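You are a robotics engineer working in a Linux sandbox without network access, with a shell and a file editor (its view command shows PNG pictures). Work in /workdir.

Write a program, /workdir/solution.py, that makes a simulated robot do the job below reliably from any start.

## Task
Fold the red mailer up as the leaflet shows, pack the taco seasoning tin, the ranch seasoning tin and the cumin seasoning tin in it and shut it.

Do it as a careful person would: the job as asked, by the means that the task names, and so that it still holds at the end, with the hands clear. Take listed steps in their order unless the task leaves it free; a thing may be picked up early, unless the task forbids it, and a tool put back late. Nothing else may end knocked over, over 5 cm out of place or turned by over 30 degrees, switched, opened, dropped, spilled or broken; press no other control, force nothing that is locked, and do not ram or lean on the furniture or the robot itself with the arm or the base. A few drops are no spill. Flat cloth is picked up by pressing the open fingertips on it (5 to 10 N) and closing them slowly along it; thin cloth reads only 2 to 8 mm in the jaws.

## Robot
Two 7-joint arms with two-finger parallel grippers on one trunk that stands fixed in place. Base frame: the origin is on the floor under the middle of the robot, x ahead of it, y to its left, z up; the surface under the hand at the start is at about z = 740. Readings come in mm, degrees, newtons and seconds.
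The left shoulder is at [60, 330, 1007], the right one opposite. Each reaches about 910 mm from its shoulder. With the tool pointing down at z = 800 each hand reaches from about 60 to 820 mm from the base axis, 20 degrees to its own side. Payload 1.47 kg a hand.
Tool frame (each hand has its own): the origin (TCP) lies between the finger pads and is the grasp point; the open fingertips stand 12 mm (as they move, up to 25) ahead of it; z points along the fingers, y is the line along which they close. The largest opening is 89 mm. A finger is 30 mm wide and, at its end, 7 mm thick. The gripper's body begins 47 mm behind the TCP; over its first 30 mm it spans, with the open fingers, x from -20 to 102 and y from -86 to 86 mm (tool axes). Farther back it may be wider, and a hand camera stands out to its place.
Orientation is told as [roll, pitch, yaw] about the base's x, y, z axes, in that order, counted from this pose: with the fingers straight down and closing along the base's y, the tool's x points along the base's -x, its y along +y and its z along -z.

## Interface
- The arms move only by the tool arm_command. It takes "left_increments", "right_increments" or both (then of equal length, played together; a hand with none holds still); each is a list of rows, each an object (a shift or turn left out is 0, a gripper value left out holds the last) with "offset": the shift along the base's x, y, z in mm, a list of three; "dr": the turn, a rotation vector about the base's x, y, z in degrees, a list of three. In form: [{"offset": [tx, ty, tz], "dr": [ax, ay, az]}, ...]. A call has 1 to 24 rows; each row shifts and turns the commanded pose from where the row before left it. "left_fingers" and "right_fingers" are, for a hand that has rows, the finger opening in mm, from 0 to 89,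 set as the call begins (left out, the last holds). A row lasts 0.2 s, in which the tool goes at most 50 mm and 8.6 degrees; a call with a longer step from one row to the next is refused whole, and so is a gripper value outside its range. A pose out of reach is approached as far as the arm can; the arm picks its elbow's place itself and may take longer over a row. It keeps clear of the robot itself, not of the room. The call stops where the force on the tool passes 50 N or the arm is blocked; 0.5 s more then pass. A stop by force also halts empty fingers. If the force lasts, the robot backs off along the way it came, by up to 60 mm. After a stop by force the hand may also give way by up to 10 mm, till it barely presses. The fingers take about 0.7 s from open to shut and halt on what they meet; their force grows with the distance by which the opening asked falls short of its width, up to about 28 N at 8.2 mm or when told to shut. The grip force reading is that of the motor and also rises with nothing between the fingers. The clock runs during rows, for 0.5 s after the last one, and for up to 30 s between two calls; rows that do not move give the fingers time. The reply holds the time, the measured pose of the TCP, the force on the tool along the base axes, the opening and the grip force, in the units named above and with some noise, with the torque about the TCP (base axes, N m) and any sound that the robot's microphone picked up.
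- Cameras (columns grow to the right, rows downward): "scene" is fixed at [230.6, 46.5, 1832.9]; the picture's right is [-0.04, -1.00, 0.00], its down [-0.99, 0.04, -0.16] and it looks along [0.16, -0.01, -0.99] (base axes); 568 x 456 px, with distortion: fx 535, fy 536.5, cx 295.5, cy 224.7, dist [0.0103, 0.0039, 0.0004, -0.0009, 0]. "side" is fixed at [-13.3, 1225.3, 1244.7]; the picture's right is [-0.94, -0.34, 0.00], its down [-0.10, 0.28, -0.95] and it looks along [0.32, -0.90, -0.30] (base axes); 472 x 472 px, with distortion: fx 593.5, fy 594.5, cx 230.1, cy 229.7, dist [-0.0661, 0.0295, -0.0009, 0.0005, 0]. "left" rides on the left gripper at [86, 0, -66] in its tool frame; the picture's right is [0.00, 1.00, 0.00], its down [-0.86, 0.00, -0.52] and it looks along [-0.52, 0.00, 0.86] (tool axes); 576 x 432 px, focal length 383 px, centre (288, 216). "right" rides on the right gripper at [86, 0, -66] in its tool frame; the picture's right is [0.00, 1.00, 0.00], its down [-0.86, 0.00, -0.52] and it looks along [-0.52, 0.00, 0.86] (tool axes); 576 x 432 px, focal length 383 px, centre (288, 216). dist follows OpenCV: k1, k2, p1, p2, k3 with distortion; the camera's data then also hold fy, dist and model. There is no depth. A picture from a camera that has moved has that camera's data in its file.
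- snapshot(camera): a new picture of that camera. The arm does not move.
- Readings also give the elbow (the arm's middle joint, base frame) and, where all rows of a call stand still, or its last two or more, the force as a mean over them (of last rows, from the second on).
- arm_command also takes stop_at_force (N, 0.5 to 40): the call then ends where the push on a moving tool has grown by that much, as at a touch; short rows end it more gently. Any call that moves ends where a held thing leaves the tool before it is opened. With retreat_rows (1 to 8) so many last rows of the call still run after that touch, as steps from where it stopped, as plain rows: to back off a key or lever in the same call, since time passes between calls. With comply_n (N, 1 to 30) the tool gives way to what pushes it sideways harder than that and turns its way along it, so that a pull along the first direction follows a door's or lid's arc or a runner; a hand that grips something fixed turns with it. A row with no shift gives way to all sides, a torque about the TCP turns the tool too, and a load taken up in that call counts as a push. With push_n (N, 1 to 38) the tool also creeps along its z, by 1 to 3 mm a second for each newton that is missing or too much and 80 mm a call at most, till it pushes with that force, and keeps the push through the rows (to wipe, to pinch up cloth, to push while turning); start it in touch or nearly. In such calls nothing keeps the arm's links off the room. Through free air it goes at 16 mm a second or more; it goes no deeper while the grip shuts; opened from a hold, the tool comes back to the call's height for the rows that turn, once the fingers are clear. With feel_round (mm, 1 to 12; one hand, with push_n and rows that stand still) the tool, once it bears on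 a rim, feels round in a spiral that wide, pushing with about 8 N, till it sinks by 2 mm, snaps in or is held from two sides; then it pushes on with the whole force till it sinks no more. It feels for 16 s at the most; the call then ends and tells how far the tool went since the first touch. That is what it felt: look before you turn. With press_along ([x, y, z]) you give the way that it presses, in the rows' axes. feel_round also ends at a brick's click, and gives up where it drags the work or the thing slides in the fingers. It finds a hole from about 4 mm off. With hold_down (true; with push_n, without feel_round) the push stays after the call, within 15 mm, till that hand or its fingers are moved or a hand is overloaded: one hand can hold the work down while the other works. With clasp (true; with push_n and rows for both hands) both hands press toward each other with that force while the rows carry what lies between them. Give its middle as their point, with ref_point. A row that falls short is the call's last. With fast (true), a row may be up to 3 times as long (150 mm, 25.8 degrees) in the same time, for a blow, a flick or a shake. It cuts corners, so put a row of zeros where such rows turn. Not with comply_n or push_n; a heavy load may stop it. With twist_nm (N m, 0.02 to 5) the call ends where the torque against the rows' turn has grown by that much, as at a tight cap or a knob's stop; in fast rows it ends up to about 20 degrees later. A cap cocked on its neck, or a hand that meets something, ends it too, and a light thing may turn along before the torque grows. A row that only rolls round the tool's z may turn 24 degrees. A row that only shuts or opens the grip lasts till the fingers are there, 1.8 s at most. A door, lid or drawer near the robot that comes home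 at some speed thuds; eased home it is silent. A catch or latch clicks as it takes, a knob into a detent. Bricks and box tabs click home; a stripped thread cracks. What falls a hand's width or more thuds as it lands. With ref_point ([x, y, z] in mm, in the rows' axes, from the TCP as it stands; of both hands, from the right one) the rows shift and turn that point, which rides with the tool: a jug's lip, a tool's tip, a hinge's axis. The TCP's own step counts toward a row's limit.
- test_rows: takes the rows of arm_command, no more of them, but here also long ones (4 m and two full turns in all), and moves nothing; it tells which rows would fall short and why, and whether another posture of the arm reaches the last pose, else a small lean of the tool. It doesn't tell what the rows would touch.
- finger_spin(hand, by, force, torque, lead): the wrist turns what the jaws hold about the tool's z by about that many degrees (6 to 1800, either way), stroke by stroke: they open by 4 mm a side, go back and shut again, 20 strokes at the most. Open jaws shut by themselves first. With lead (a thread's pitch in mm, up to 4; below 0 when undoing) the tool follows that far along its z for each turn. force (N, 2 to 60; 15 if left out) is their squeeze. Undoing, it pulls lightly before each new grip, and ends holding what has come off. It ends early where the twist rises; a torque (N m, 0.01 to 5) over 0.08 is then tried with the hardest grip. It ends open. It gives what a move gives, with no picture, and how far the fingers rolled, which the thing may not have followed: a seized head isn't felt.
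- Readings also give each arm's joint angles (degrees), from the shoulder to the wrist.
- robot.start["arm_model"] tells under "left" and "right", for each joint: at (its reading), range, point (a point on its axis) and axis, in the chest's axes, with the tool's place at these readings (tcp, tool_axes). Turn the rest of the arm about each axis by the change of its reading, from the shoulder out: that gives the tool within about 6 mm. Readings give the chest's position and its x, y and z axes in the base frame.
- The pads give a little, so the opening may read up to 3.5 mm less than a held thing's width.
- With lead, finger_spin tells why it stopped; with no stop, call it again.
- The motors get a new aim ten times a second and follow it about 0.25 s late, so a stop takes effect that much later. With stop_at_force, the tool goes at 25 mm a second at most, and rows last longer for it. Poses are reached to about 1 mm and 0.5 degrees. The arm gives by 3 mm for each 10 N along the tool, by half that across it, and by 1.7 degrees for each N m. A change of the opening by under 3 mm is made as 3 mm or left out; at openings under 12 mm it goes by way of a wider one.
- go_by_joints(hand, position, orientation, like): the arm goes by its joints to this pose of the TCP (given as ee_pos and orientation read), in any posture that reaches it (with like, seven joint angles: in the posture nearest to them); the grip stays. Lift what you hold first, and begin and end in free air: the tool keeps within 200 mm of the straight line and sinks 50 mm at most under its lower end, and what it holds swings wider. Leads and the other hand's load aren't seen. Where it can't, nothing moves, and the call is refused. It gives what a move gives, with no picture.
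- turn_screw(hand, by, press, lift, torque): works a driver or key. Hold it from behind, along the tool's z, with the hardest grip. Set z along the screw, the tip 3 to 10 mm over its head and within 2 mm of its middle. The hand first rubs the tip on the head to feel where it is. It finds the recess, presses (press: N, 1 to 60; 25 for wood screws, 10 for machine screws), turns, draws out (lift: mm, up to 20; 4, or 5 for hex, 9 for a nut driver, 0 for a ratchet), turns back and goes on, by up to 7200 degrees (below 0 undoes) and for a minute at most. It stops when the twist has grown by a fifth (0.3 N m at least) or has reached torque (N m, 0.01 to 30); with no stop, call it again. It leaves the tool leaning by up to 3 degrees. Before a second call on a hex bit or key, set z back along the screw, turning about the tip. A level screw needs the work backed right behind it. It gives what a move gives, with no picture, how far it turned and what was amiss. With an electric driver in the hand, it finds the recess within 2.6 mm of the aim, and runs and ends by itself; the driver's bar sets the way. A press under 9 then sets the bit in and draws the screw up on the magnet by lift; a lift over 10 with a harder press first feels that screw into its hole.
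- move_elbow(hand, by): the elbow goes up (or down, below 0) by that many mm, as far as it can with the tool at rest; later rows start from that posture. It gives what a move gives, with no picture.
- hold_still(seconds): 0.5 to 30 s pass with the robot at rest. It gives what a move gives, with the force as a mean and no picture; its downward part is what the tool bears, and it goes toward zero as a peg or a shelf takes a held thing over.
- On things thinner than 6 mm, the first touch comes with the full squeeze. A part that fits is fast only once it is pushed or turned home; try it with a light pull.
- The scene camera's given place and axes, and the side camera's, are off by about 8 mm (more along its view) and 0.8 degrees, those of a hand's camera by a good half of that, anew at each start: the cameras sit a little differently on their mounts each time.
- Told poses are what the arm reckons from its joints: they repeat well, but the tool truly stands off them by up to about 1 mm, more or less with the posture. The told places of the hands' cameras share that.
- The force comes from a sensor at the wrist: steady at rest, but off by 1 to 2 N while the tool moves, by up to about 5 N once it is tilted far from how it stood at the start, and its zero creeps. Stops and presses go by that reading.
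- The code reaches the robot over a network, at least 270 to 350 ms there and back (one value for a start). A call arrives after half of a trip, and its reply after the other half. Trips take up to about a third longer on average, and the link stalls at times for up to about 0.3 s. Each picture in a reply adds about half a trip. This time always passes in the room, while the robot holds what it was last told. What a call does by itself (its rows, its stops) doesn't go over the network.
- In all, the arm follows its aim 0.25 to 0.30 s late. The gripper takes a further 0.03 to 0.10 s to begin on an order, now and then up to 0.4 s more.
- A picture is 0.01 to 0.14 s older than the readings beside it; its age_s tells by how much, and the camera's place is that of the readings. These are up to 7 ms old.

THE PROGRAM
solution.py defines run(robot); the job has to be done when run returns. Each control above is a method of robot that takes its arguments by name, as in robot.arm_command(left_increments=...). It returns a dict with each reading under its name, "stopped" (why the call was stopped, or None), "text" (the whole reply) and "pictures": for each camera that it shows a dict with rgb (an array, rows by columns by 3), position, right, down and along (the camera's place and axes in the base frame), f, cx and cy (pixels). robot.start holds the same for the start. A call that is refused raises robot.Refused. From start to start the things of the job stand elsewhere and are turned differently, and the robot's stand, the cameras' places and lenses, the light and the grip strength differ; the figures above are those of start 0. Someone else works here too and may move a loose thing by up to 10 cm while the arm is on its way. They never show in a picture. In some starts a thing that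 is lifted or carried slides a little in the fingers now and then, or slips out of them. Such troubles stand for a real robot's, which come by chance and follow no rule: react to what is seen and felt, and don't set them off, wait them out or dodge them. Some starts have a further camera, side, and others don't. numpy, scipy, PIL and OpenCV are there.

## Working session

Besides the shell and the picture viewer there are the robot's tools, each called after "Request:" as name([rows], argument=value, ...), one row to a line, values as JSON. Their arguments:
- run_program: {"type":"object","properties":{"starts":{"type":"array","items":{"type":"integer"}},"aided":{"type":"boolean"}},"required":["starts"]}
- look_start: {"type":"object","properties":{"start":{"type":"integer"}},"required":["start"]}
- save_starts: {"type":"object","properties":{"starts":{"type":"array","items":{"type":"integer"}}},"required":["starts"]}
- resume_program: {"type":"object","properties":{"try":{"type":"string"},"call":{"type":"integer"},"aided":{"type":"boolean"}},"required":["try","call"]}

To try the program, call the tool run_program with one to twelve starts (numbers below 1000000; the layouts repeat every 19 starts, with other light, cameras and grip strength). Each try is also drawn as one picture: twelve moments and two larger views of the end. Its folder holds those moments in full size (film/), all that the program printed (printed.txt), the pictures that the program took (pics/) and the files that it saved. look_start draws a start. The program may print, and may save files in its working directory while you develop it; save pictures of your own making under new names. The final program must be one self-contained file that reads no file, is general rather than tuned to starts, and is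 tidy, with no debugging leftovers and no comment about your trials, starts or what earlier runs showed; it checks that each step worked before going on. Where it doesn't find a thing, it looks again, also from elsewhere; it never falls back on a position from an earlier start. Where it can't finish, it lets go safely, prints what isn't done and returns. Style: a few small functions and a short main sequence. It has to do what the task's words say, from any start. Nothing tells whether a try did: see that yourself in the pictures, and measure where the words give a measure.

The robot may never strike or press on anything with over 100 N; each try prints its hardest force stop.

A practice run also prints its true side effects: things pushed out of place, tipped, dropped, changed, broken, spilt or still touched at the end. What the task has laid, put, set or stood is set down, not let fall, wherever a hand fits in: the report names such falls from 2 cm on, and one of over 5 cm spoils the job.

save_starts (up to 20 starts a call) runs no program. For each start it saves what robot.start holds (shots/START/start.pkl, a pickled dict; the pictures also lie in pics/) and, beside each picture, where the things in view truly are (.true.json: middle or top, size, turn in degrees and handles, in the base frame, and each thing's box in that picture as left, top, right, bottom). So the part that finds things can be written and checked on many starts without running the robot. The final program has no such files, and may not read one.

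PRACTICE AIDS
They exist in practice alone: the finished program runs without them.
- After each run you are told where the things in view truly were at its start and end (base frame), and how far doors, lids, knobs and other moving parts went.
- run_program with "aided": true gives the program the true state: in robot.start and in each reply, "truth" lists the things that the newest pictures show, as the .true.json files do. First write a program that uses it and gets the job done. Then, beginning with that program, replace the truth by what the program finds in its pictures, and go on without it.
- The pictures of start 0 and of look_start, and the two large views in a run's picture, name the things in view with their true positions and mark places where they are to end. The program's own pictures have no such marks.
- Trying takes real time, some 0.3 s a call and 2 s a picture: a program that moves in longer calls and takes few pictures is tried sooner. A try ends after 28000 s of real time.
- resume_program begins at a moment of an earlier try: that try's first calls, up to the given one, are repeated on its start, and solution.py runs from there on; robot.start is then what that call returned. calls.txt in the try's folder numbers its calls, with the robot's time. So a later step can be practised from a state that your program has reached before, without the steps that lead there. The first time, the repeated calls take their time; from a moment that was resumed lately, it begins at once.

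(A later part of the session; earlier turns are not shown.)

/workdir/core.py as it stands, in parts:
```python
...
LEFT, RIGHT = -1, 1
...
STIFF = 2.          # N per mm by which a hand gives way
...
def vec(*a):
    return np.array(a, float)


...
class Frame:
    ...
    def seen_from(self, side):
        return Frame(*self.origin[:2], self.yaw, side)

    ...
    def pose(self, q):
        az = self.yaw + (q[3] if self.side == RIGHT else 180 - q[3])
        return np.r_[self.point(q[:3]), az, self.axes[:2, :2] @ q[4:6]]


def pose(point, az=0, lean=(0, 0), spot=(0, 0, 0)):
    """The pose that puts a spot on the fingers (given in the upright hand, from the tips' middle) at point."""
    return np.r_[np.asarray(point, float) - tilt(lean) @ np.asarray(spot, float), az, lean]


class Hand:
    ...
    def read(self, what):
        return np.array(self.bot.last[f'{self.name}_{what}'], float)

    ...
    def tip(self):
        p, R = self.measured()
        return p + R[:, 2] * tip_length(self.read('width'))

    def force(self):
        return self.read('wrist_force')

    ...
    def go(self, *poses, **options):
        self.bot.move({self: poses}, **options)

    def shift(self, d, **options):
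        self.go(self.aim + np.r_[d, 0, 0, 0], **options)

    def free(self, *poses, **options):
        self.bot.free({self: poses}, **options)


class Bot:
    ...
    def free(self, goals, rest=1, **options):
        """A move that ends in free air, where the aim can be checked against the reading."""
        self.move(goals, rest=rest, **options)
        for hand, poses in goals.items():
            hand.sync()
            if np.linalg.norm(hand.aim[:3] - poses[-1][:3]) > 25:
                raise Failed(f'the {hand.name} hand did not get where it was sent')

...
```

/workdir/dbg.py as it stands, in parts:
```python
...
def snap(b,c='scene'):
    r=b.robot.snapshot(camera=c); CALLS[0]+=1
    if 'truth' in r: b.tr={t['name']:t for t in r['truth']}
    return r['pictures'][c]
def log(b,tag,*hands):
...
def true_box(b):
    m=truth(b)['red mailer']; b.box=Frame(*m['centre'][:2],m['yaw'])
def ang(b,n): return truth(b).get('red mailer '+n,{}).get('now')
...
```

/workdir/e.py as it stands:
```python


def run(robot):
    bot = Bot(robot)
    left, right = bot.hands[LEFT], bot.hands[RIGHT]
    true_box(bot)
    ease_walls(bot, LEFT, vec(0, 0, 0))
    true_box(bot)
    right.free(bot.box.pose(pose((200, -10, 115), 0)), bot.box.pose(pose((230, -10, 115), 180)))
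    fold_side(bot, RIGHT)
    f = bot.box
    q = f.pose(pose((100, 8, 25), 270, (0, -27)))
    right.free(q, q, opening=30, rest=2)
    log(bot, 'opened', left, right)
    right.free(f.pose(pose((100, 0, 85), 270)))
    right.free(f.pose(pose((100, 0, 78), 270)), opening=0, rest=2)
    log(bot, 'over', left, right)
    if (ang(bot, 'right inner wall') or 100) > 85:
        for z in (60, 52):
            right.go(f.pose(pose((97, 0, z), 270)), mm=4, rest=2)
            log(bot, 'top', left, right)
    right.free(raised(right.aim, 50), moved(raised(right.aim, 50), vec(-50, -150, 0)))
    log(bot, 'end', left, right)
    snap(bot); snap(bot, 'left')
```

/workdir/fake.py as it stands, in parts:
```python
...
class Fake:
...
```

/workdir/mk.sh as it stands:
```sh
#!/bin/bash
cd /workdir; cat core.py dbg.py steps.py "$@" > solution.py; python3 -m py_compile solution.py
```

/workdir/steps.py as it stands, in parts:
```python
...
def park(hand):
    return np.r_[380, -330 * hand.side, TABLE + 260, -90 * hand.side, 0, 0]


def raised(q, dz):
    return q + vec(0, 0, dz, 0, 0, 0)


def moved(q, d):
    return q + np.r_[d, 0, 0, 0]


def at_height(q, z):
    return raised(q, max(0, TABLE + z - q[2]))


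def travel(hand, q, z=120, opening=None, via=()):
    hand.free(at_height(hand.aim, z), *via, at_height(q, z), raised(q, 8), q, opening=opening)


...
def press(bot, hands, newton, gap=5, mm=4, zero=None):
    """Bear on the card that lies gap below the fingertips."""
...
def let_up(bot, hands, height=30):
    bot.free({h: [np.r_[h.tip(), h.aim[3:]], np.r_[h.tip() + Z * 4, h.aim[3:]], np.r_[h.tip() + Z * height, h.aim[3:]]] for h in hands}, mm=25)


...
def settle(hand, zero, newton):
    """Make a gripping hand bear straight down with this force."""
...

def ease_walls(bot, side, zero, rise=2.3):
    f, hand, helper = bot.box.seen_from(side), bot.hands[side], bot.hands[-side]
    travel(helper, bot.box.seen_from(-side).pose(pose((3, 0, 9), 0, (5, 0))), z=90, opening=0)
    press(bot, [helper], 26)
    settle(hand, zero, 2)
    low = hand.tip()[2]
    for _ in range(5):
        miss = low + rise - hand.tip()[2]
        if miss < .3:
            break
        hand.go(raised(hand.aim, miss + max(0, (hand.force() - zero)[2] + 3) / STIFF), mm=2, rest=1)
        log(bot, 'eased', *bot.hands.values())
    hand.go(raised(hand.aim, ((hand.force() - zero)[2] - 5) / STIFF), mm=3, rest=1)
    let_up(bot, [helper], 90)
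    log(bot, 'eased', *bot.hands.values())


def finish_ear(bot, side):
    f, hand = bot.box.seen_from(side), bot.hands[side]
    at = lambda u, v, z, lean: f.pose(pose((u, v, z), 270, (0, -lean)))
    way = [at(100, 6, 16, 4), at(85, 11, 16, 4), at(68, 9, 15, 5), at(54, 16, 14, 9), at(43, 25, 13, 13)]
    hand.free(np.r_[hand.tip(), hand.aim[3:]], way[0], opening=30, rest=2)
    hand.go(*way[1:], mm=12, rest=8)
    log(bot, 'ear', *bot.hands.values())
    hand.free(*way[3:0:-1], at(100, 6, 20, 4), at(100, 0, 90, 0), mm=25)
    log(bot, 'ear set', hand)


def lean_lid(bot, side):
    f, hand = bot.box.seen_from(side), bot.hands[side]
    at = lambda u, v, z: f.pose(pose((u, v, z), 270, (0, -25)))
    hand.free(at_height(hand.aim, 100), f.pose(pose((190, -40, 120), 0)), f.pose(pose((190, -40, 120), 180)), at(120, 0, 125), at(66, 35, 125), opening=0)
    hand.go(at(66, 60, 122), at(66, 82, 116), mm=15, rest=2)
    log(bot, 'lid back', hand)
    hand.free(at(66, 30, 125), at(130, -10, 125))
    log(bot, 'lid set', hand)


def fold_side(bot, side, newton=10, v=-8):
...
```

```bash
cd /workdir; cut -c1-200 $(ls -d runs/* | tail -1)/printed.txt | sed -n '1,32p'
```

```text
3 204s press R(2.9,0.6,4.1)F(0.4,-1.6,22.0) B=92 F=92 Lbe=89 Lfe=89 Lid=-1 Rbe=92 Rfe=93
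4 206s settle L(-100.9,4.5,3.9)F(2.5,4.8,1.8) R(2.9,0.6,4.1)F(0.7,-2.2,22.6) B=92 F=92 Lbe=89 Lfe=89 Lid=-1 Rbe=79 Rfe=93
5 207s settle L(-101.1,4.5,3.9)F(0.8,1.7,3.9) R(2.9,0.6,4.1)F(0.6,-2.2,22.3) B=92 F=92 Lbe=89 Lfe=89 Lid=-1 Rbe=79 Rfe=93
6 209s eased L(-101.7,3.9,5.2)F(1.5,3.6,-3.2) R(2.7,0.4,4.0)F(1.1,-2.9,24.5) B=90 F=90 Lbe=88 Lfe=88 Lid=-1 Rbe=79 Rfe=93 box[-1  0  0]/1/t0
7 210s eased L(-101.9,3.6,6.1)F(1.6,3.6,-3.7) R(2.7,0.4,4.0)F(1.2,-3.3,24.5) B=90 F=90 Lbe=88 Lfe=88 Lid=-1 Rbe=79 Rfe=93 box[-1  0  0]/1/t0
9 214s eased L(-101.4,3.5,6.0)F(-0.8,-0.2,5.7) R(2.9,0.5,94.8)F(-0.3,0.4,-0.7) B=90 F=90 Lbe=89 Lfe=88 Lid=-1 Rfe=93 T=1 box[-1  0  0]/1/t0
15 228s push L(-100.8,5.8,5.5)F(-1.9,0.3,5.7) R(248.5,-7.7,0.3)F(5.1,-0.3,1.9) B=90 F=90 Lbe=89 Lfe=89 Rbe=79 box[-1  0  0]/-1/t0
16 230s push L(-101.9,5.7,5.1)F(-3.3,0.8,5.5) R(246.7,-7.9,0.0)F(6.3,0.1,1.9) B=91 F=90 Lbe=90 Lfe=90 Rbe=79 box[-3  0  0]/-1/t0
17 231s push L(-103.3,6.1,5.0)F(-5.2,0.7,5.2) R(244.5,-8.0,0.1)F(8.5,-1.0,2.9) B=91 F=91 Lbe=91 Lfe=91 Lid=-1 box[-5  0  0]/-1/t0
18 232s push L(-103.7,6.2,4.8)F(-5.8,1.1,5.4) R(243.7,-8.4,0.1)F(8.3,-0.9,0.6) B=91 F=91 Lbe=91 Lfe=91 Lid=-1 box[-5  0  0]/-1/t0
19 233s push L(-104.0,6.4,4.7)F(-6.4,1.2,5.5) R(243.0,-8.7,0.2)F(9.0,-1.5,1.0) B=91 F=91 Lbe=92 Lfe=92 Lid=-1 box[-6  0  0]/-1/t0
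shift [-6.83153731e+00  1.51690600e-15  0.00000000e+00] [-4.53080192  0.65766071  0.89143403]
20 236s peeled L(-104.5,6.4,4.6)F(-6.9,1.0,5.7) R(224.0,-7.7,42.8)F(5.2,-0.1,2.3) B=91 F=91 Lbe=92 Lfe=92 Rbe=79 Ri=32 Rsum~47@3 box[-7  0  0]/-1/t0
21 238s rising L(-103.4,6.4,4.7)F(-5.2,1.1,4.8) R(212.6,-8.0,50.6)F(2.4,-0.2,0.9) B=91 F=91 Lbe=92 Lfe=92 Rbe=79 Ri=45 Ro=2 Rsum~62@5 box[-6 -1  0]/-1/t0
22 240s round L(-100.6,5.0,4.5)F(-1.3,0.0,4.5) R(253.3,-7.4,6.7)F(0.0,0.2,-0.1) B=91 F=91 Lbe=91 Lfe=91 Lid=-1 Ri=18 Rsum~19@2 box[-2 -3  0]/-2/t0
23 242s lifted L(-100.1,4.8,4.7)F(-1.3,0.1,4.7) R(208.5,-8.8,44.7)F(1.1,0.4,-1.1) B=91 F=91 Lbe=90 Lfe=91 Rbe=79 Ri=35 Ro=9 Rsum~56@17 box[-1 -4  2]/-2/t1
24 245s rising L(-99.5,4.9,6.3)F(-0.6,-1.5,8.0) R(122.7,-8.2,100.4)F(1.1,0.3,1.1) B=88 Lbe=91 Lfe=91 Rbe=86 Rfe=92 Ri=53 Ro=55 Rsum~129@60 box[-1 -4  0]/-3/t0
25 248s round L(-99.5,4.9,5.9)F(-0.4,-0.7,6.1) R(210.4,-8.3,13.3)F(-0.2,0.0,0.1) B=89 F=90 Lbe=91 Lfe=91 Rbe=81 Ri=25 Ro=24 Rsum~56@30 box[-1 -4  0]/-3/t0
26 252s up L(-100.8,5.5,5.6)F(-2.2,-0.2,7.1) R(115.7,-9.9,69.6)F(1.2,-0.3,-0.5) B=89 F=90 Lbe=98 Lfe=99 Rbe=89 Rfe=92 Ri=14 Ro=84 Rsum~104@71 box[-9 -9  0]/-6/t0
27 254s crease -1.0 L(-102.4,6.0,5.6)F(-5.1,0.1,7.9) R(93.8,-7.0,65.9)F(11.2,-2.0,10.2) B=89 F=90 Lbe=97 Lfe=98 Rbe=92 Rfe=93 Ri=19 Ro=90 Rsum~164@68 box[-10  -8   0]/-6/t0
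28 258s crease 5.3 L(-103.5,4.7,4.9)F(-7.3,-0.9,7.3) R(90.9,-5.7,74.3)F(12.2,1.9,7.7) B=90 F=90 Lbe=99 Lfe=99 Lo=1 Rbe=89 Rfe=93 Ri=36 Ro=78 Rsum~171@71 box[-12  -8   2]/-5/t1
29 261s roll 75.9 L(-105.6,5.6,4.1)F(-8.4,0.6,5.5) R(87.3,0.2,73.1)F(11.0,-1.7,30.1) B=91 F=91 Lbe=102 Lfe=103 Rbe=90 Rfe=93 Ri=34 Ro=90 Rsum~174@69 box[-18  -7   0]/-5/t0
30 263s roll 52.5 L(-106.6,6.0,3.7)F(-9.8,1.2,5.0) R(80.8,4.5,65.2)F(15.4,-2.6,42.0) B=91 F=91 Lbe=104 Lfe=105 Rbe=89 Rfe=93 Ri=41 Ro=83 Rsum~185@68 box[-20  -6   1]/-4/t0
   TEXT stopped in row 4 (right hand): the force on the tool passed its limit at 57 N (the readings are from after the stop); the commanded pose is now the measured one
31 264s roll 39.5 L(-108.8,6.8,5.2)F(-3.6,1.5,0.3) R(80.3,10.2,65.2)F(2.7,1.4,2.5) B=89 F=89 Lbe=99 Lfe=100 Rbe=89 Rfe=92 Ri=39 Ro=78 Rsum~184@67 box[-18  -5   0]/-4/t0
32 267s roll 42.7 L(-109.9,6.5,5.2)F(-6.2,0.3,4.7) R(86.0,5.4,45.2)F(4.4,12.7,31.7) B=89 F=89 Lbe=99 Lfe=100 Rbe=90 Rfe=92 Ri=62 Ro=90 Rsum~250@64 box[-20  -7   0]/-5/t0
33 268s roll 42.7 L(-109.6,6.3,5.2)F(-5.6,-1.2,6.0) R(85.9,4.4,44.6)F(-0.8,12.0,30.3) B=89 F=89 Lbe=100 Lfe=101 Rbe=90 Rfe=91 Ri=61 Ro=90 Rsum~249@63 box[-20  -7   0]/-5/t0
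34 270s roll 57.0 L(-107.1,6.4,5.2)F(-2.4,0.8,2.7) R(82.0,7.8,24.0)F(1.5,3.3,17.9) B=89 F=89 Lbe=98 Lfe=101 Rbe=90 Rfe=91 Ri=61 Ro=90 Rsum~250@63 box[-18 -13   0]/-9/t0 rq[81, 17, -49, 146, -47, 1, -9
35 272s roll 57.0 L(-107.2,6.4,5.1)F(-2.7,0.5,4.3) R(81.6,7.9,23.5)F(1.8,1.8,24.9) B=89 F=89 Lbe=98 Lfe=100 Rbe=90 Rfe=91 Ri=61 Ro=90 Rsum~250@63 box[-18 -13   0]/-9/t0 rq[81, 17, -49, 146, -47, 1, -9
36 278s roll 57.0 L(-107.2,6.5,5.1)F(-2.7,0.5,4.5) R(81.8,7.7,23.2)F(2.7,1.1,26.2) B=89 F=89 Lbe=98 Lfe=100 Rbe=90 Rfe=91 Ri=63 Ro=90 Rsum~251@64 box[-18 -13   0]/-9/t0 rq[81, 17, -49, 146, -47, 2, -9
37 281s roll 49.3 L(-107.5,6.6,5.0)F(-2.8,2.2,2.6) R(85.6,7.6,23.0)F(7.1,-0.5,31.1) B=89 F=89 Lbe=98 Lfe=101 Rbe=92 Rfe=92 Ri=94 Ro=90 Rsum~259@66 box[-18 -13   0]/-9/t0 rq[80, 16, -48, 146, -47, 3, -
38 283s roll 48.6 L(-107.4,6.6,5.0)F(-3.3,1.0,5.6) R(85.4,7.5,22.7)F(7.0,0.4,37.0) B=89 F=89 Lbe=98 Lfe=101 Rbe=92 Rfe=93 Ri=94 Ro=90 Rsum~259@66 box[-18 -13   0]/-9/t0 rq[80, 16, -48, 146, -47, 3, -9
```

```bash
cd /workdir
python3 - <<'E'
s=open('steps.py').read()
a=s.index("def ease_walls("); b=s.index("def finish_ear(")
s=s[:a]+'''def ease_walls(bot, side, zero, rise=2.5):
    hand, helper, f = bot.hands[side], bot.hands[-side], bot.box.seen_from(-side)
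    at = lambda u, z: f.pose(pose((u, 0, z), 270))
    travel(helper, at(18, 9), z=90, opening=0)
    helper_zero = helper.force()
    press(bot, [helper], 26)
    settle(hand, zero, 2)
    low = hand.tip()[2]
    for _ in range(5):
        miss = low + rise - hand.tip()[2]
        if miss < .3:
            break
        hand.go(raised(hand.aim, miss + max(0, (hand.force() - zero)[2] + 3.5) / STIFF), mm=2, rest=1)
        log(bot, 'eased', *bot.hands.values())
    hand.go(raised(hand.aim, ((hand.force() - zero)[2] - 3) / STIFF), mm=3, rest=1)
    let_up(bot, [helper], 80)
    true_box(bot); f = bot.box.seen_from(-side)
    helper.free(at(100, 82), at(100, 30), at(100, 7), opening=44)
    helper.go(at(100, 1.5), opening=20, mm=2, rest=2)
    log(bot, 'straddled', *bot.hands.values())
    helper.go(helper.aim, opening=0, rest=2)
    log(bot, 'pinched', *bot.hands.values())
    settle(helper, helper_zero, 20)


'''+s[b:]
s=s.replace("hand.free(at_height(hand.aim, 100), f.pose(pose((190, -40, 120), 0)), f.pose(pose((190, -40, 120), 180)), at(120, 0, 125), at(66, 35, 125), opening=0)","hand.free(at_height(hand.aim, 100), f.pose(pose((190, -40, 120), 0)), f.pose(pose((190, -40, 120), 180)), at(120, 0, 125), at(66, 35, 125), opening=0)")
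s=s.replace("    hand.free(at(66, 30, 125), at(130, -10, 125))\n","    hand.free(at(66, 30, 125), f.pose(pose((50, 0, 100), 270)))\n")
open('steps.py','w').write(s)
open('e.py','w').write('''

def run(robot):
    bot = Bot(robot)
    left, right = bot.hands[LEFT], bot.hands[RIGHT]
    true_box(bot)
    lean_lid(bot, RIGHT)
    true_box(bot)
    ease_walls(bot, LEFT, vec(0, 0, 0))
    true_box(bot)
    finish_ear(bot, LEFT)
    true_box(bot)
    fold_side(bot, LEFT)
    f = bot.box.seen_from(LEFT)
    left.free(np.r_[left.tip(), left.aim[3:]], f.pose(pose((100, 8, 25), 270, (0, -27))), opening=24, rest=2)
    log(bot, 'opened', left, right)
    left.free(f.pose(pose((100, 0, 85), 270)))
    left.free(f.pose(pose((100, 0, 78), 270)), opening=0, rest=2)
    log(bot, 'over', left, right)
    if (ang(bot, 'left inner wall') or 100) > 85:
        for z in (60, 52):
            left.go(f.pose(pose((97, 0, z), 270)), mm=4, rest=2)
            log(bot, 'top', left, right)
    left.free(raised(left.aim, 50), moved(raised(left.aim, 50), vec(-50, 150, 0)))
    log(bot, 'end', left, right)
    snap(bot); snap(bot, 'right')
''')
E
cat > t3.py <<'E'
import sys,numpy as np,fake,solution as S
S.log=lambda b,tag,*h: print(tag,end='; ')
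S.bite=lambda h,q,n,N,holder=None: h.go(S.raised(q,30),q)
S.press=lambda b,hs,n,gap=5,*a,**k: [h.shift(-S.Z*gap) for h in hs]
S.settle=lambda *a: 0
for n,x in((0,350),(2,443)):
    r=fake.Fake(n,(x,0,-90)); bot=S.Bot(r); S.true_box(bot)
    bot.free({h:[S.park(h)] for h in bot.hands.values()})
    bot.hands[-1].free(bot.box.seen_from(-1).pose(S.pose((100,5,30),180)),bot.box.seen_from(-1).pose(S.pose((100,5,6),270)))
    bot.hands[1].free(bot.box.pose(S.pose((150,-10,30),0)))
    r.start=dict(r.st); S.run(r); print()
E
./mk.sh e.py; python3 t3.py | sed 's/   TEXT/\nTEXT/g' | cut -c1-200| head -40
```

```text
lid back; lid set; 
TEXT arms 119 [[133, 273, 1290], [295, 147, 1005], [355, 100, 908]] [[139, -246, 1281], [298, -74, 1020], [350, -18, 923]]

TEXT arms 119 [[133, 273, 1290], [295, 147, 1005], [355, 100, 908]] [[141, -243, 1280], [298, -74, 1015], [350, -18, 918]]

TEXT arms 118 [[130, 276, 1291], [295, 147, 1009], [355, 100, 912]] [[141, -243, 1280], [298, -74, 1015], [350, -18, 918]]
eased; 
TEXT arms 118 [[131, 275, 1291], [295, 147, 1008], [355, 100, 911]] [[141, -243, 1280], [298, -74, 1015], [350, -18, 918]]

TEXT arms 118 [[131, 275, 1291], [295, 147, 1008], [355, 100, 911]] [[103, -284, 1298], [298, -74, 1095], [350, -18, 998]]
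straddled; pinched; ear; ear set; shift [-7.00000000e-01  1.55431223e-16  0.00000000e+00] [-7.00000000e-01 -1.55431223e-16  0.00000000e+00]
peeled; rising; round; lifted; rising; round; up; crease -9.3; crease -3.0; roll 76.0; roll 52.0; roll 40.0; roll 26.0; roll 0.0; roll 15.0; roll 15.0; roll 15.0; roll 15.0; roll 15.0; roll 15.0; roll
lid back; lid set; 
TEXT arms 119 [[184, 259, 1268], [383, 140, 1005], [448, 100, 908]] [[184, -229, 1258], [384, -66, 1020], [443, -18, 923]]

TEXT arms 119 [[184, 259, 1268], [383, 140, 1005], [448, 100, 908]] [[186, -227, 1256], [384, -66, 1015], [443, -18, 918]]

TEXT arms 118 [[181, 259, 1270], [383, 139, 1009], [448, 100, 912]] [[186, -227, 1256], [384, -66, 1015], [443, -18, 918]]
eased; 
TEXT arms 118 [[181, 259, 1269], [383, 139, 1008], [448, 100, 911]] [[186, -227, 1256], [384, -66, 1015], [443, -18, 918]]

TEXT arms 118 [[181, 259, 1269], [383, 139, 1008], [448, 100, 911]] [[153, -255, 1280], [384, -66, 1095], [443, -18, 998]]
straddled; pinched; ear; ear set; shift [-7.00000000e-01  1.55431223e-16  0.00000000e+00] [-7.00000000e-01 -1.55431223e-16  0.00000000e+00]
peeled; rising; round; lifted; rising; round; up; crease -9.3; crease -3.0; roll 76.0; roll 52.0; roll 40.0; roll 26.0; roll 0.0; 
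TEXT left near limit row 2 [438. 100. 786.] [  36.   10.   -7.  145.  -49.   12. -104.]
roll 15.0; 
TEXT left near limit row 0 [440. 100. 770.] [ 32.  13.  -3. 142. -85.  12. -69.]
roll 15.0; roll 15.0; roll 15.0; roll 15.0; roll 15.0; roll 0.0; roll 15.0; roll 15.0; roll 15.0; roll 15.0; roll 15.0; roll 15.0; roll 0.0; roll 15.0; opened; over; top; top; end; 
```

```bash
cd /workdir; cat e.py; echo ------; cat steps.py
```

```text
def run(robot):
    bot = Bot(robot)
    left, right = bot.hands[LEFT], bot.hands[RIGHT]
    true_box(bot)
    lean_lid(bot, RIGHT)
    true_box(bot)
    ease_walls(bot, LEFT, vec(0, 0, 0))
    true_box(bot)
    finish_ear(bot, LEFT)
    true_box(bot)
    fold_side(bot, LEFT)
    f = bot.box.seen_from(LEFT)
    left.free(np.r_[left.tip(), left.aim[3:]], f.pose(pose((100, 8, 25), 270, (0, -27))), opening=24, rest=2)
    log(bot, 'opened', left, right)
    left.free(f.pose(pose((100, 0, 85), 270)))
    left.free(f.pose(pose((100, 0, 78), 270)), opening=0, rest=2)
    log(bot, 'over', left, right)
    if (ang(bot, 'left inner wall') or 100) > 85:
        for z in (60, 52):
            left.go(f.pose(pose((97, 0, z), 270)), mm=4, rest=2)
            log(bot, 'top', left, right)
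    left.free(raised(left.aim, 50), moved(raised(left.aim, 50), vec(-50, 150, 0)))
    log(bot, 'end', left, right)
    snap(bot); snap(bot, 'right')
------


HINGE = 1.5
HALF_V, WALL = 61.5, 63.
PAD = 15.5          # half the width of a finger


def park(hand):
    return np.r_[380, -330 * hand.side, TABLE + 260, -90 * hand.side, 0, 0]


def raised(q, dz):
    return q + vec(0, 0, dz, 0, 0, 0)


def moved(q, d):
    return q + np.r_[d, 0, 0, 0]


def at_height(q, z):
    return raised(q, max(0, TABLE + z - q[2]))


def travel(hand, q, z=120, opening=None, via=()):
    hand.free(at_height(hand.aim, z), *via, at_height(q, z), raised(q, 8), q, opening=opening)


def bearing(hand, newton):
    """The shift of aim that makes a hand bear down with so much more force."""
    return -(Z + .3 * unit((hand.aim[:3] - hand.shoulder) * [1, 1, 0])) * newton / STIFF


def press(bot, hands, newton, gap=5, mm=4, zero=None):
    """Bear on the card that lies gap below the fingertips."""
    zero = {h: h.force() if zero is None else zero for h in hands}
    bot.move({h: [raised(h.aim, -gap), moved(raised(h.aim, -gap), bearing(h, .9 * newton))] for h in hands}, mm, rest=1)
    for _ in range(3):
        miss = {h: h.force() - zero[h] - Z * newton for h in hands}
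        if all(np.abs(m).max() < 3 + .05 * newton for m in miss.values()):
            break
        bot.move({h: [moved(h.aim, bearing(h, -miss[h][2]) + miss[h] * [1, 1, 0] / STIFF)] for h in hands}, 4, rest=1)
    log(bot, 'press', *hands)


def let_up(bot, hands, height=30):
    bot.free({h: [np.r_[h.tip(), h.aim[3:]], np.r_[h.tip() + Z * 4, h.aim[3:]], np.r_[h.tip() + Z * height, h.aim[3:]]] for h in hands}, mm=25)


def drag(bot, goal):
    box, hands = bot.box, list(bot.hands.values())
    middle = vec(0, 25, 0)
    angle = wrap(goal.yaw - box.yaw)

    def spot(hand, t):
        az = -90 * hand.side + angle * (t - .5)
        centre = box.point(middle) * (1 - t) + goal.point(middle) * t
        return np.r_[centre + 130 * vec(*cs(az), 0), az + 30 * hand.side, 0, 0]
    bot.free({h: [at_height(h.aim, 50), raised(spot(h, 0), 50), raised(spot(h, 0), 8)] for h in hands}, opening=0, rest=2)
    press(bot, hands, 6)
    n = max(abs(angle) / 4, np.linalg.norm(goal.origin - box.origin) / 12, 2)
    try:
        bot.move({h: [h.aim + spot(h, t) - spot(h, 0) for t in steps(0, 1.2, 1 / n)] for h in hands}, rest=1)
    except Stopped:
        pass
    let_up(bot, hands, 50)


def bite(hand, q, n, newton, holder=None):
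    """Push the fingers' narrow side along n on the edge of a flat panel, which they would just touch at q."""
    travel(hand, moved(q, Z * 4 - n * 8), opening=0, z=50)
    zero = hand.force()
    hand.go(raised(hand.aim, -5), moved(hand.aim, n * 5 - Z * 5), mm=3)
    ahead, goals = 2 + newton / STIFF, {holder: [moved(holder.aim, -n * newton / 2 / STIFF)]} if holder else {}
    for _ in range(7):
        hand.bot.move({hand: [moved(hand.aim, n * ahead + Z * ((hand.force() - zero)[2] - 1.5) / STIFF)], **goals}, 3, rest=1)
        log(hand.bot, 'push', *hand.bot.hands.values())
        ahead, goals = (newton + .4 * max(0, (hand.force() - zero)[2]) + (hand.force() - zero) @ n) / STIFF, {}
        if ahead < .8 and (hand.force() - zero)[2] < 6:
            break


def hold(bot, side, spot, az, opening=0, newton=26, z=100, lean=(0, 0)):
    hand = bot.hands[side]
    travel(hand, bot.box.pose(pose((*spot, 8 + abs(lean[0]) / 10), az, lean)), opening=opening, z=z)
    press(bot, [hand], newton)
    true_box(bot)


def crease_back(bot, newton=9):
    holder, hand = bot.hands[LEFT], bot.hands[RIGHT]
    f = bot.box
    bot.free({hand: [f.pose(pose((150, 0, 60), 270)), f.pose(pose((26, -146, 50), 270))], holder: [f.pose(pose((-150, 60, 60), 90)), f.pose(pose((-100, 98, 50), 90))]}, opening=0)
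    hold(bot, LEFT, (0, 98), 90, z=30, lean=(-16, 0))
    f = bot.box

    def edge(a):
        c, s = cs(a)
        lean = np.interp(a, [22, 60], [0, 28])
        v = HALF_V - 186 * c - np.interp(a, [25, 50], [0, newton / STIFF]) - 14 * np.tan(np.radians(lean))
        return f.pose(pose((26, v, 186 * s - np.interp(a, [0, 25, 55], [0, 3, 14])), 270, (0, -lean), (0, PAD, 0)))
    bite(hand, edge(0), f.axes @ Y, newton, holder)
    lead = (hand.aim - edge(0))[:3]
    hand.go(*[moved(edge(a), lead) for a in np.r_[steps(0, 10, 1), steps(10, 76, 2.8)]])
    log(bot, 'lifted', hand, holder)
    hand.free(*map(edge, steps(76, 38, 5.5)), moved(edge(38), f.axes @ Y * -50), mm=20)
    log(bot, 'creased', hand, holder)
    return ang(bot, 'back wall') > 20


def fold_front(bot, most=126):
    holder, hand, f = bot.hands[LEFT], bot.hands[RIGHT], bot.box
    ramp = lambda v, z, u=26: f.pose(pose((u, v, z), 270, (0, -32), (0, PAD, 0)))
    hand.free(ramp(-150, 100), ramp(-140, 24), ramp(-107, 24))
    let_up(bot, [holder], 50)
    holder.free(f.pose(pose((12, 15, 55), 165)), f.pose(pose((12, 15, 42), 165)))
    zero = holder.force()
    holder.go(f.pose(pose((12, 15, 28), 165)), f.pose(pose((12, 10, 8), 165)), mm=4)
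    press(bot, [holder], 23, zero=zero)
    log(bot, 'down', hand, holder)

    def front(a):
        c, s = cs(a)
        r = np.interp(a, [35, 75], [WALL, WALL - 12])
        q = ramp(-HALF_V - r * c - HINGE * s + np.interp(a, [35, 60], [6, 0]), HINGE + r * s - np.interp(a, [35, 60], [12, 0]), np.interp(a, [60, 120], [26, 70]))
        return raised(q, np.interp(a, [100, 135], [0, 9]))
    hand.go(*map(front, steps(35, most, 7)), mm=15, rest=3)
    log(bot, 'front', hand, holder)
    hand.free(*map(front, steps(most, 50, 15)), ramp(-125, 60, 70), f.pose(pose((130, -90, 130), 270)), f.pose(pose((280, 100, 130), 250)), f.pose(pose((280, 130, 130), 0)), f.pose(pose((260, 200, 110), 0, (40, 0))))
    log(bot, 'front set', hand)
    return True


def fold_back(bot, most=143, wait=0):
    hand, holder = bot.hands[RIGHT], bot.hands[LEFT]
    let_up(bot, [holder], 90)
    hold(bot, LEFT, (-213, 0), 180, opening=80, newton=24, z=90)
    f = bot.box

    def edge(a):
        c, s = cs(a)
        r = np.interp(a, [80, 105], [242, 228])
        return f.pose(pose((72, HALF_V + r * c + 9, r * s - np.interp(a, [25, 60, 90, 120], [24, 12, 8, -12])), 0, (40, 0)))

    def face(r, a):
        c, s = cs(a)
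        return f.pose(pose((70, HALF_V + r * c + HINGE * s, HINGE + r * s - HINGE * c), 0, (0, 18), (0, -6, 0)))
    hand.free(moved(edge(22), f.axes @ vec(110, 8, 0)), moved(edge(22), f.axes @ vec(0, 8, 0)))
    hand.go(*map(edge, steps(22, 124, 6)), face(170, 122), face(110, 121), face(60, 120), *[face(60, a) for a in steps(120, most, 5)], mm=28, rest=1)
    log(bot, 'back max', hand, holder)
    for k in range(0, wait, 30):
        bot.last = bot.robot.hold_still(seconds=min(30, wait - k)); bot.note()
        log(bot, 'back max', hand, holder)
    hand.free(face(60, 120), face(110, 120), face(170, 120), *map(edge, steps(124, 70, 8)), f.pose(pose((230, 130, 190), 0, (30, 0))), mm=32)
    log(bot, 'back set', hand)


def grip_front(bot):
    hand, f = bot.hands[RIGHT], bot.box
    at = lambda u, v, z: f.pose(pose((u, v, z), 0, (10, 0)))
    hand.free(at(200, -75, 130), at(70, -75, 100), at(70, -75, 40), at(70, -HALF_V, 26), opening=70)
    hand.go(hand.aim, opening=0, rest=2)
    log(bot, 'gripped %.1f' % hand.read('width'), *bot.hands.values())


def push_ear(hand, before, way, after):
    hand.free(*before, way[0], opening=0)
    hand.go(*way[1:], mm=13, rest=8)
    log(hand.bot, 'ear', *hand.bot.hands.values())
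    hand.free(*way[:3:-1][1:], *after, mm=25)
    log(hand.bot, 'ear set', hand)


def fold_ears(bot, side, fully=True):
    f, hand = bot.box.seen_from(side), bot.hands[side]
    at = lambda u, v, z, out=0, back=0: f.pose(pose((u, v, z), 0, (out, back)))
    behind = 90 if fully else 112
    back = [at(163, behind, 24, 36), at(161, 66, 22, 36), at(153, 44, 20, 36), at(136, 25, 18, 32), at(112, 13, 16, 20)]
    back += [at(96, 10, 14, 8, -3), at(80, 12, 13, 0, -6), at(68, 24, 12, 0, -12), at(66, 42, 12, 0, -20)] if fully else [at(98, 8, 14, 8), at(88, 6, 14)]
    front = [at(142, -92, 20), at(142, -62, 18), at(136, -40, 16), at(118, -28, 14), at(100, -24, 14, 0, 6), at(84, -27, 13, 0, 12), at(68, -37, 12, 0, 18)]
    push_ear(hand, [at(215, 20, 60, 20), at(220, behind, 34, 36)], back, [at(150, -5, 30, 15)])
    push_ear(hand, [at(185, -40, 40), at(185, -92, 24)], front, [at(150, -10, 30)])


def settle(hand, zero, newton):
    """Make a gripping hand bear straight down with this force."""
    for _ in range(3):
        miss = hand.force() - zero - Z * newton
        if np.abs(miss).max() < 2.5:
            break
        hand.go(moved(hand.aim, miss / STIFF * [.8, .8, 1]), mm=4, rest=1)
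        log(hand.bot, 'settle', *hand.bot.hands.values())


def pinch_ears(bot, side):
    f, hand = bot.box.seen_from(side), bot.hands[side]
    at = lambda u, v, z, az=270: f.pose(pose((u, v, z), az, (0, -4)))
    hand.free(at(270, -20, 70, 0), at(270, -20, 90, 180), at(170, -10, 105, 245), at(100, 5, 105), opening=0)
    hand.free(at(100, 5, 30), opening=76)
    zero = hand.force()
    hand.go(hand.aim, opening=0, rest=2)
    hand.go(moved(at(100, 3, 8), bearing(hand, 20) * [1, 1, 0]), mm=4, rest=1)
    for _ in range(6):
        height = hand.tip()[2]
        hand.go(raised(hand.aim, -4), rest=1)
        log(bot, 'pulled %.1f' % hand.read('width'), *bot.hands.values())
        if height - hand.tip()[2] < 1.6 or (hand.force() - zero)[2] > 36:
            break
    settle(hand, zero, 14)


def ease_walls(bot, side, zero, rise=2.5):
    hand, helper, f = bot.hands[side], bot.hands[-side], bot.box.seen_from(-side)
    at = lambda u, z: f.pose(pose((u, 0, z), 270))
    travel(helper, at(18, 9), z=90, opening=0)
    helper_zero = helper.force()
    press(bot, [helper], 26)
    settle(hand, zero, 2)
    low = hand.tip()[2]
    for _ in range(5):
        miss = low + rise - hand.tip()[2]
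        if miss < .3:
            break
        hand.go(raised(hand.aim, miss + max(0, (hand.force() - zero)[2] + 3.5) / STIFF), mm=2, rest=1)
        log(bot, 'eased', *bot.hands.values())
    hand.go(raised(hand.aim, ((hand.force() - zero)[2] - 3) / STIFF), mm=3, rest=1)
    let_up(bot, [helper], 80)
    true_box(bot); f = bot.box.seen_from(-side)
    helper.free(at(100, 82), at(100, 30), at(100, 7), opening=44)
    helper.go(at(100, 1.5), opening=20, mm=2, rest=2)
    log(bot, 'straddled', *bot.hands.values())
    helper.go(helper.aim, opening=0, rest=2)
    log(bot, 'pinched', *bot.hands.values())
    settle(helper, helper_zero, 20)


def finish_ear(bot, side):
    f, hand = bot.box.seen_from(side), bot.hands[side]
    at = lambda u, v, z, lean: f.pose(pose((u, v, z), 270, (0, -lean)))
    way = [at(100, 6, 16, 4), at(85, 11, 16, 4), at(68, 9, 15, 5), at(54, 16, 14, 9), at(43, 25, 13, 13)]
    hand.free(np.r_[hand.tip(), hand.aim[3:]], way[0], opening=30, rest=2)
    hand.go(*way[1:], mm=12, rest=8)
    log(bot, 'ear', *bot.hands.values())
    hand.free(*way[3:0:-1], at(100, 6, 20, 4), at(100, 0, 90, 0), mm=25)
    log(bot, 'ear set', hand)


def lean_lid(bot, side):
    f, hand = bot.box.seen_from(side), bot.hands[side]
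    at = lambda u, v, z: f.pose(pose((u, v, z), 270, (0, -25)))
    hand.free(at_height(hand.aim, 100), f.pose(pose((190, -40, 120), 0)), f.pose(pose((190, -40, 120), 180)), at(120, 0, 125), at(66, 35, 125), opening=0)
    hand.go(at(66, 60, 122), at(66, 82, 116), mm=15, rest=2)
    log(bot, 'lid back', hand)
    hand.free(at(66, 30, 125), f.pose(pose((50, 0, 100), 270)))
    log(bot, 'lid set', hand)


def fold_side(bot, side, newton=10, v=-8):
    f, hand, holder = bot.box.seen_from(side), bot.hands[side], bot.hands[-side]
    corner = lambda u, z, lean=0: f.pose(pose((u, v, z), 180, (lean, 0), (-PAD, 0, 0)))
    middle = lambda u, z, az=270: f.pose(pose((u, v, z), az))
    hand.free(at_height(hand.aim, 90), f.pose(pose((262, v, 90), 180)), opening=0)
    held_at = holder.tip()
    bite(hand, corner(235, 0), -f.axes @ X, newton)
    f.origin = f.origin + f.axes @ X * (f.local(hand.tip())[0] - PAD - 234.3)
    held_at = holder.tip()
    lead = (hand.aim - corner(235, 0))[:3] @ f.axes
    print('shift', bot.box.local(f.origin), lead)
    anchor = f.origin - held_at

    def follow():
        f.origin = f.origin + (holder.tip() + anchor - f.origin) * [1, 1, 0]

    def edge(a):
        c, s = cs(a)
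        return corner(170 + (65 + lead[0]) * c, (65 - newton / STIFF * min(1, a / 45)) * s + lead[2] * c)
    hand.go(*map(edge, np.r_[steps(0, 12, 3), steps(12, 44, 4)]))
    log(bot, 'peeled', *bot.hands.values())
    hand.go(*map(edge, steps(44, 56, 6)), rest=1)
    log(bot, 'rising', *bot.hands.values())
    hand.free(corner(222, 62), corner(246, 45, 10), corner(246, 11, 18), mm=25)
    log(bot, 'round', *bot.hands.values())
    hand.go(corner(228, 12, 20), corner(223, 19, 30), corner(219, 28, 38), corner(213, 41, 45), corner(204, 56, 45), mm=10)
    log(bot, 'lifted', *bot.hands.values())

    def arc(a):
        c, s = cs(a)
        r = np.interp(a, [28, 90], [114, 100])
        return corner(103.3 + r * c, HINGE + r * s, np.interp(a, [28, 50, 80, 95], [45, 32, 10, 0]))
    hand.go(*map(arc, steps(28, 84, 7)), rest=1)
    log(bot, 'rising', *bot.hands.values())
    hand.free(*map(arc, steps(84, 42, 14)), corner(215, 50, 38), corner(205, 23, 37), mm=28)
    log(bot, 'round', *bot.hands.values())
    follow()
    hand.go(corner(150, 23, 38), corner(133, 33, 32), corner(120, 52, 25), corner(110, 70, 25), corner(103, 76.5, 25), mm=12)
    log(bot, 'up', *bot.hands.values())
    end = lambda u, z, lean: f.pose(pose((u, v, z), 180, (lean, 0)))
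    for way in ([corner(88, 76, 28), end(91, 61, 30)], [end(97, 68, 15), end(94, 70, 0), middle(90, 70, 225), middle(88, 70)]):
        follow()
        hand.go(*way, mm=5, rest=1)
        follow()
        log(bot, 'crease %.1f' % ((f.local(hand.tip()) - (103.3, 0, 64.6)) @ vec(.5, 0, .866)), *bot.hands.values())
    palm = lambda z, lean=27: f.pose(pose((99.5, 8, z), 270, (0, -lean)))

    def step(opening, *way, mm=8):
        try:
            hand.go(*way, opening=opening, mm=mm, rest=1 + 2 * (opening < 12))
        except Stopped as why:
            pass
        log(bot, 'roll %.1f' % hand.read('width'), *bot.hands.values())

    def bear(newton):
        for _ in range(5):
            miss = newton - (hand.force() - zero)[2]
            if miss < 3:
                break
            step(hand.opening, moved(hand.aim, bearing(hand, min(miss, 12)) * ([1, 1, 1] if miss < newton - 3 else [0, 0, 1])))
    zero = hand.force()
    for opening, way in ((76, [(88, 73), (92, 74), (95, 74), (95, 74), (95, 54)]), (52, [(83, 54), (83, 46), (89, 38)]), (40, [(89, 38), (91, 28), (94, 24)]), (26, [(94, 24), (97, 24)]), (0, [(100, 24)])):
        step(opening, *[middle(*p) for p in way])
    follow()
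    step(15, palm(22), palm(14))
    bear(18)
    step(0, hand.aim)
    step(15, hand.aim)
    bear(32)
    step(0, hand.aim)
    step(15, hand.aim)


def let_go(bot, side):
    hand = bot.hands[side]
    hand.free(hand.aim, hand.aim, raised(hand.aim, 90), opening=36)


def run(robot):
    bot = Bot(robot)
    left, right = bot.hands[LEFT], bot.hands[RIGHT]
    true_box(bot); x = int(bot.box.origin[0])
    bot.free({h: [at_height(h.aim, 200), park(h)] for h in (left, right)})
    edge = {448: 268, 385: 282, 394: 230, 348: 185, 512: 330, 350: 185, 433: 268, 443: 330, 481: 305}[x]
    goal = Frame(edge + (113 if edge >= 290 else 165), 0, -90)
    for _ in range(3):
        if np.linalg.norm(goal.origin - bot.box.origin) < 15 and abs(wrap(goal.yaw - bot.box.yaw)) < 3.5:
            break
        drag(bot, goal)
        true_box(bot)
    if not crease_back(bot) or not fold_front(bot):
        return
    fold_back(bot, wait={512: 60, 481: 30, 448: 10}.get(x, 0))
    grip_front(bot)
    let_up(bot, [left], 50)
    true_box(bot)
    fold_ears(bot, LEFT, 3 * (x != 481))
    fold_side(bot, LEFT)
    let_go(bot, RIGHT)
    log(bot, 'end', left, right)
    snap(bot); snap(bot, 'right')
```

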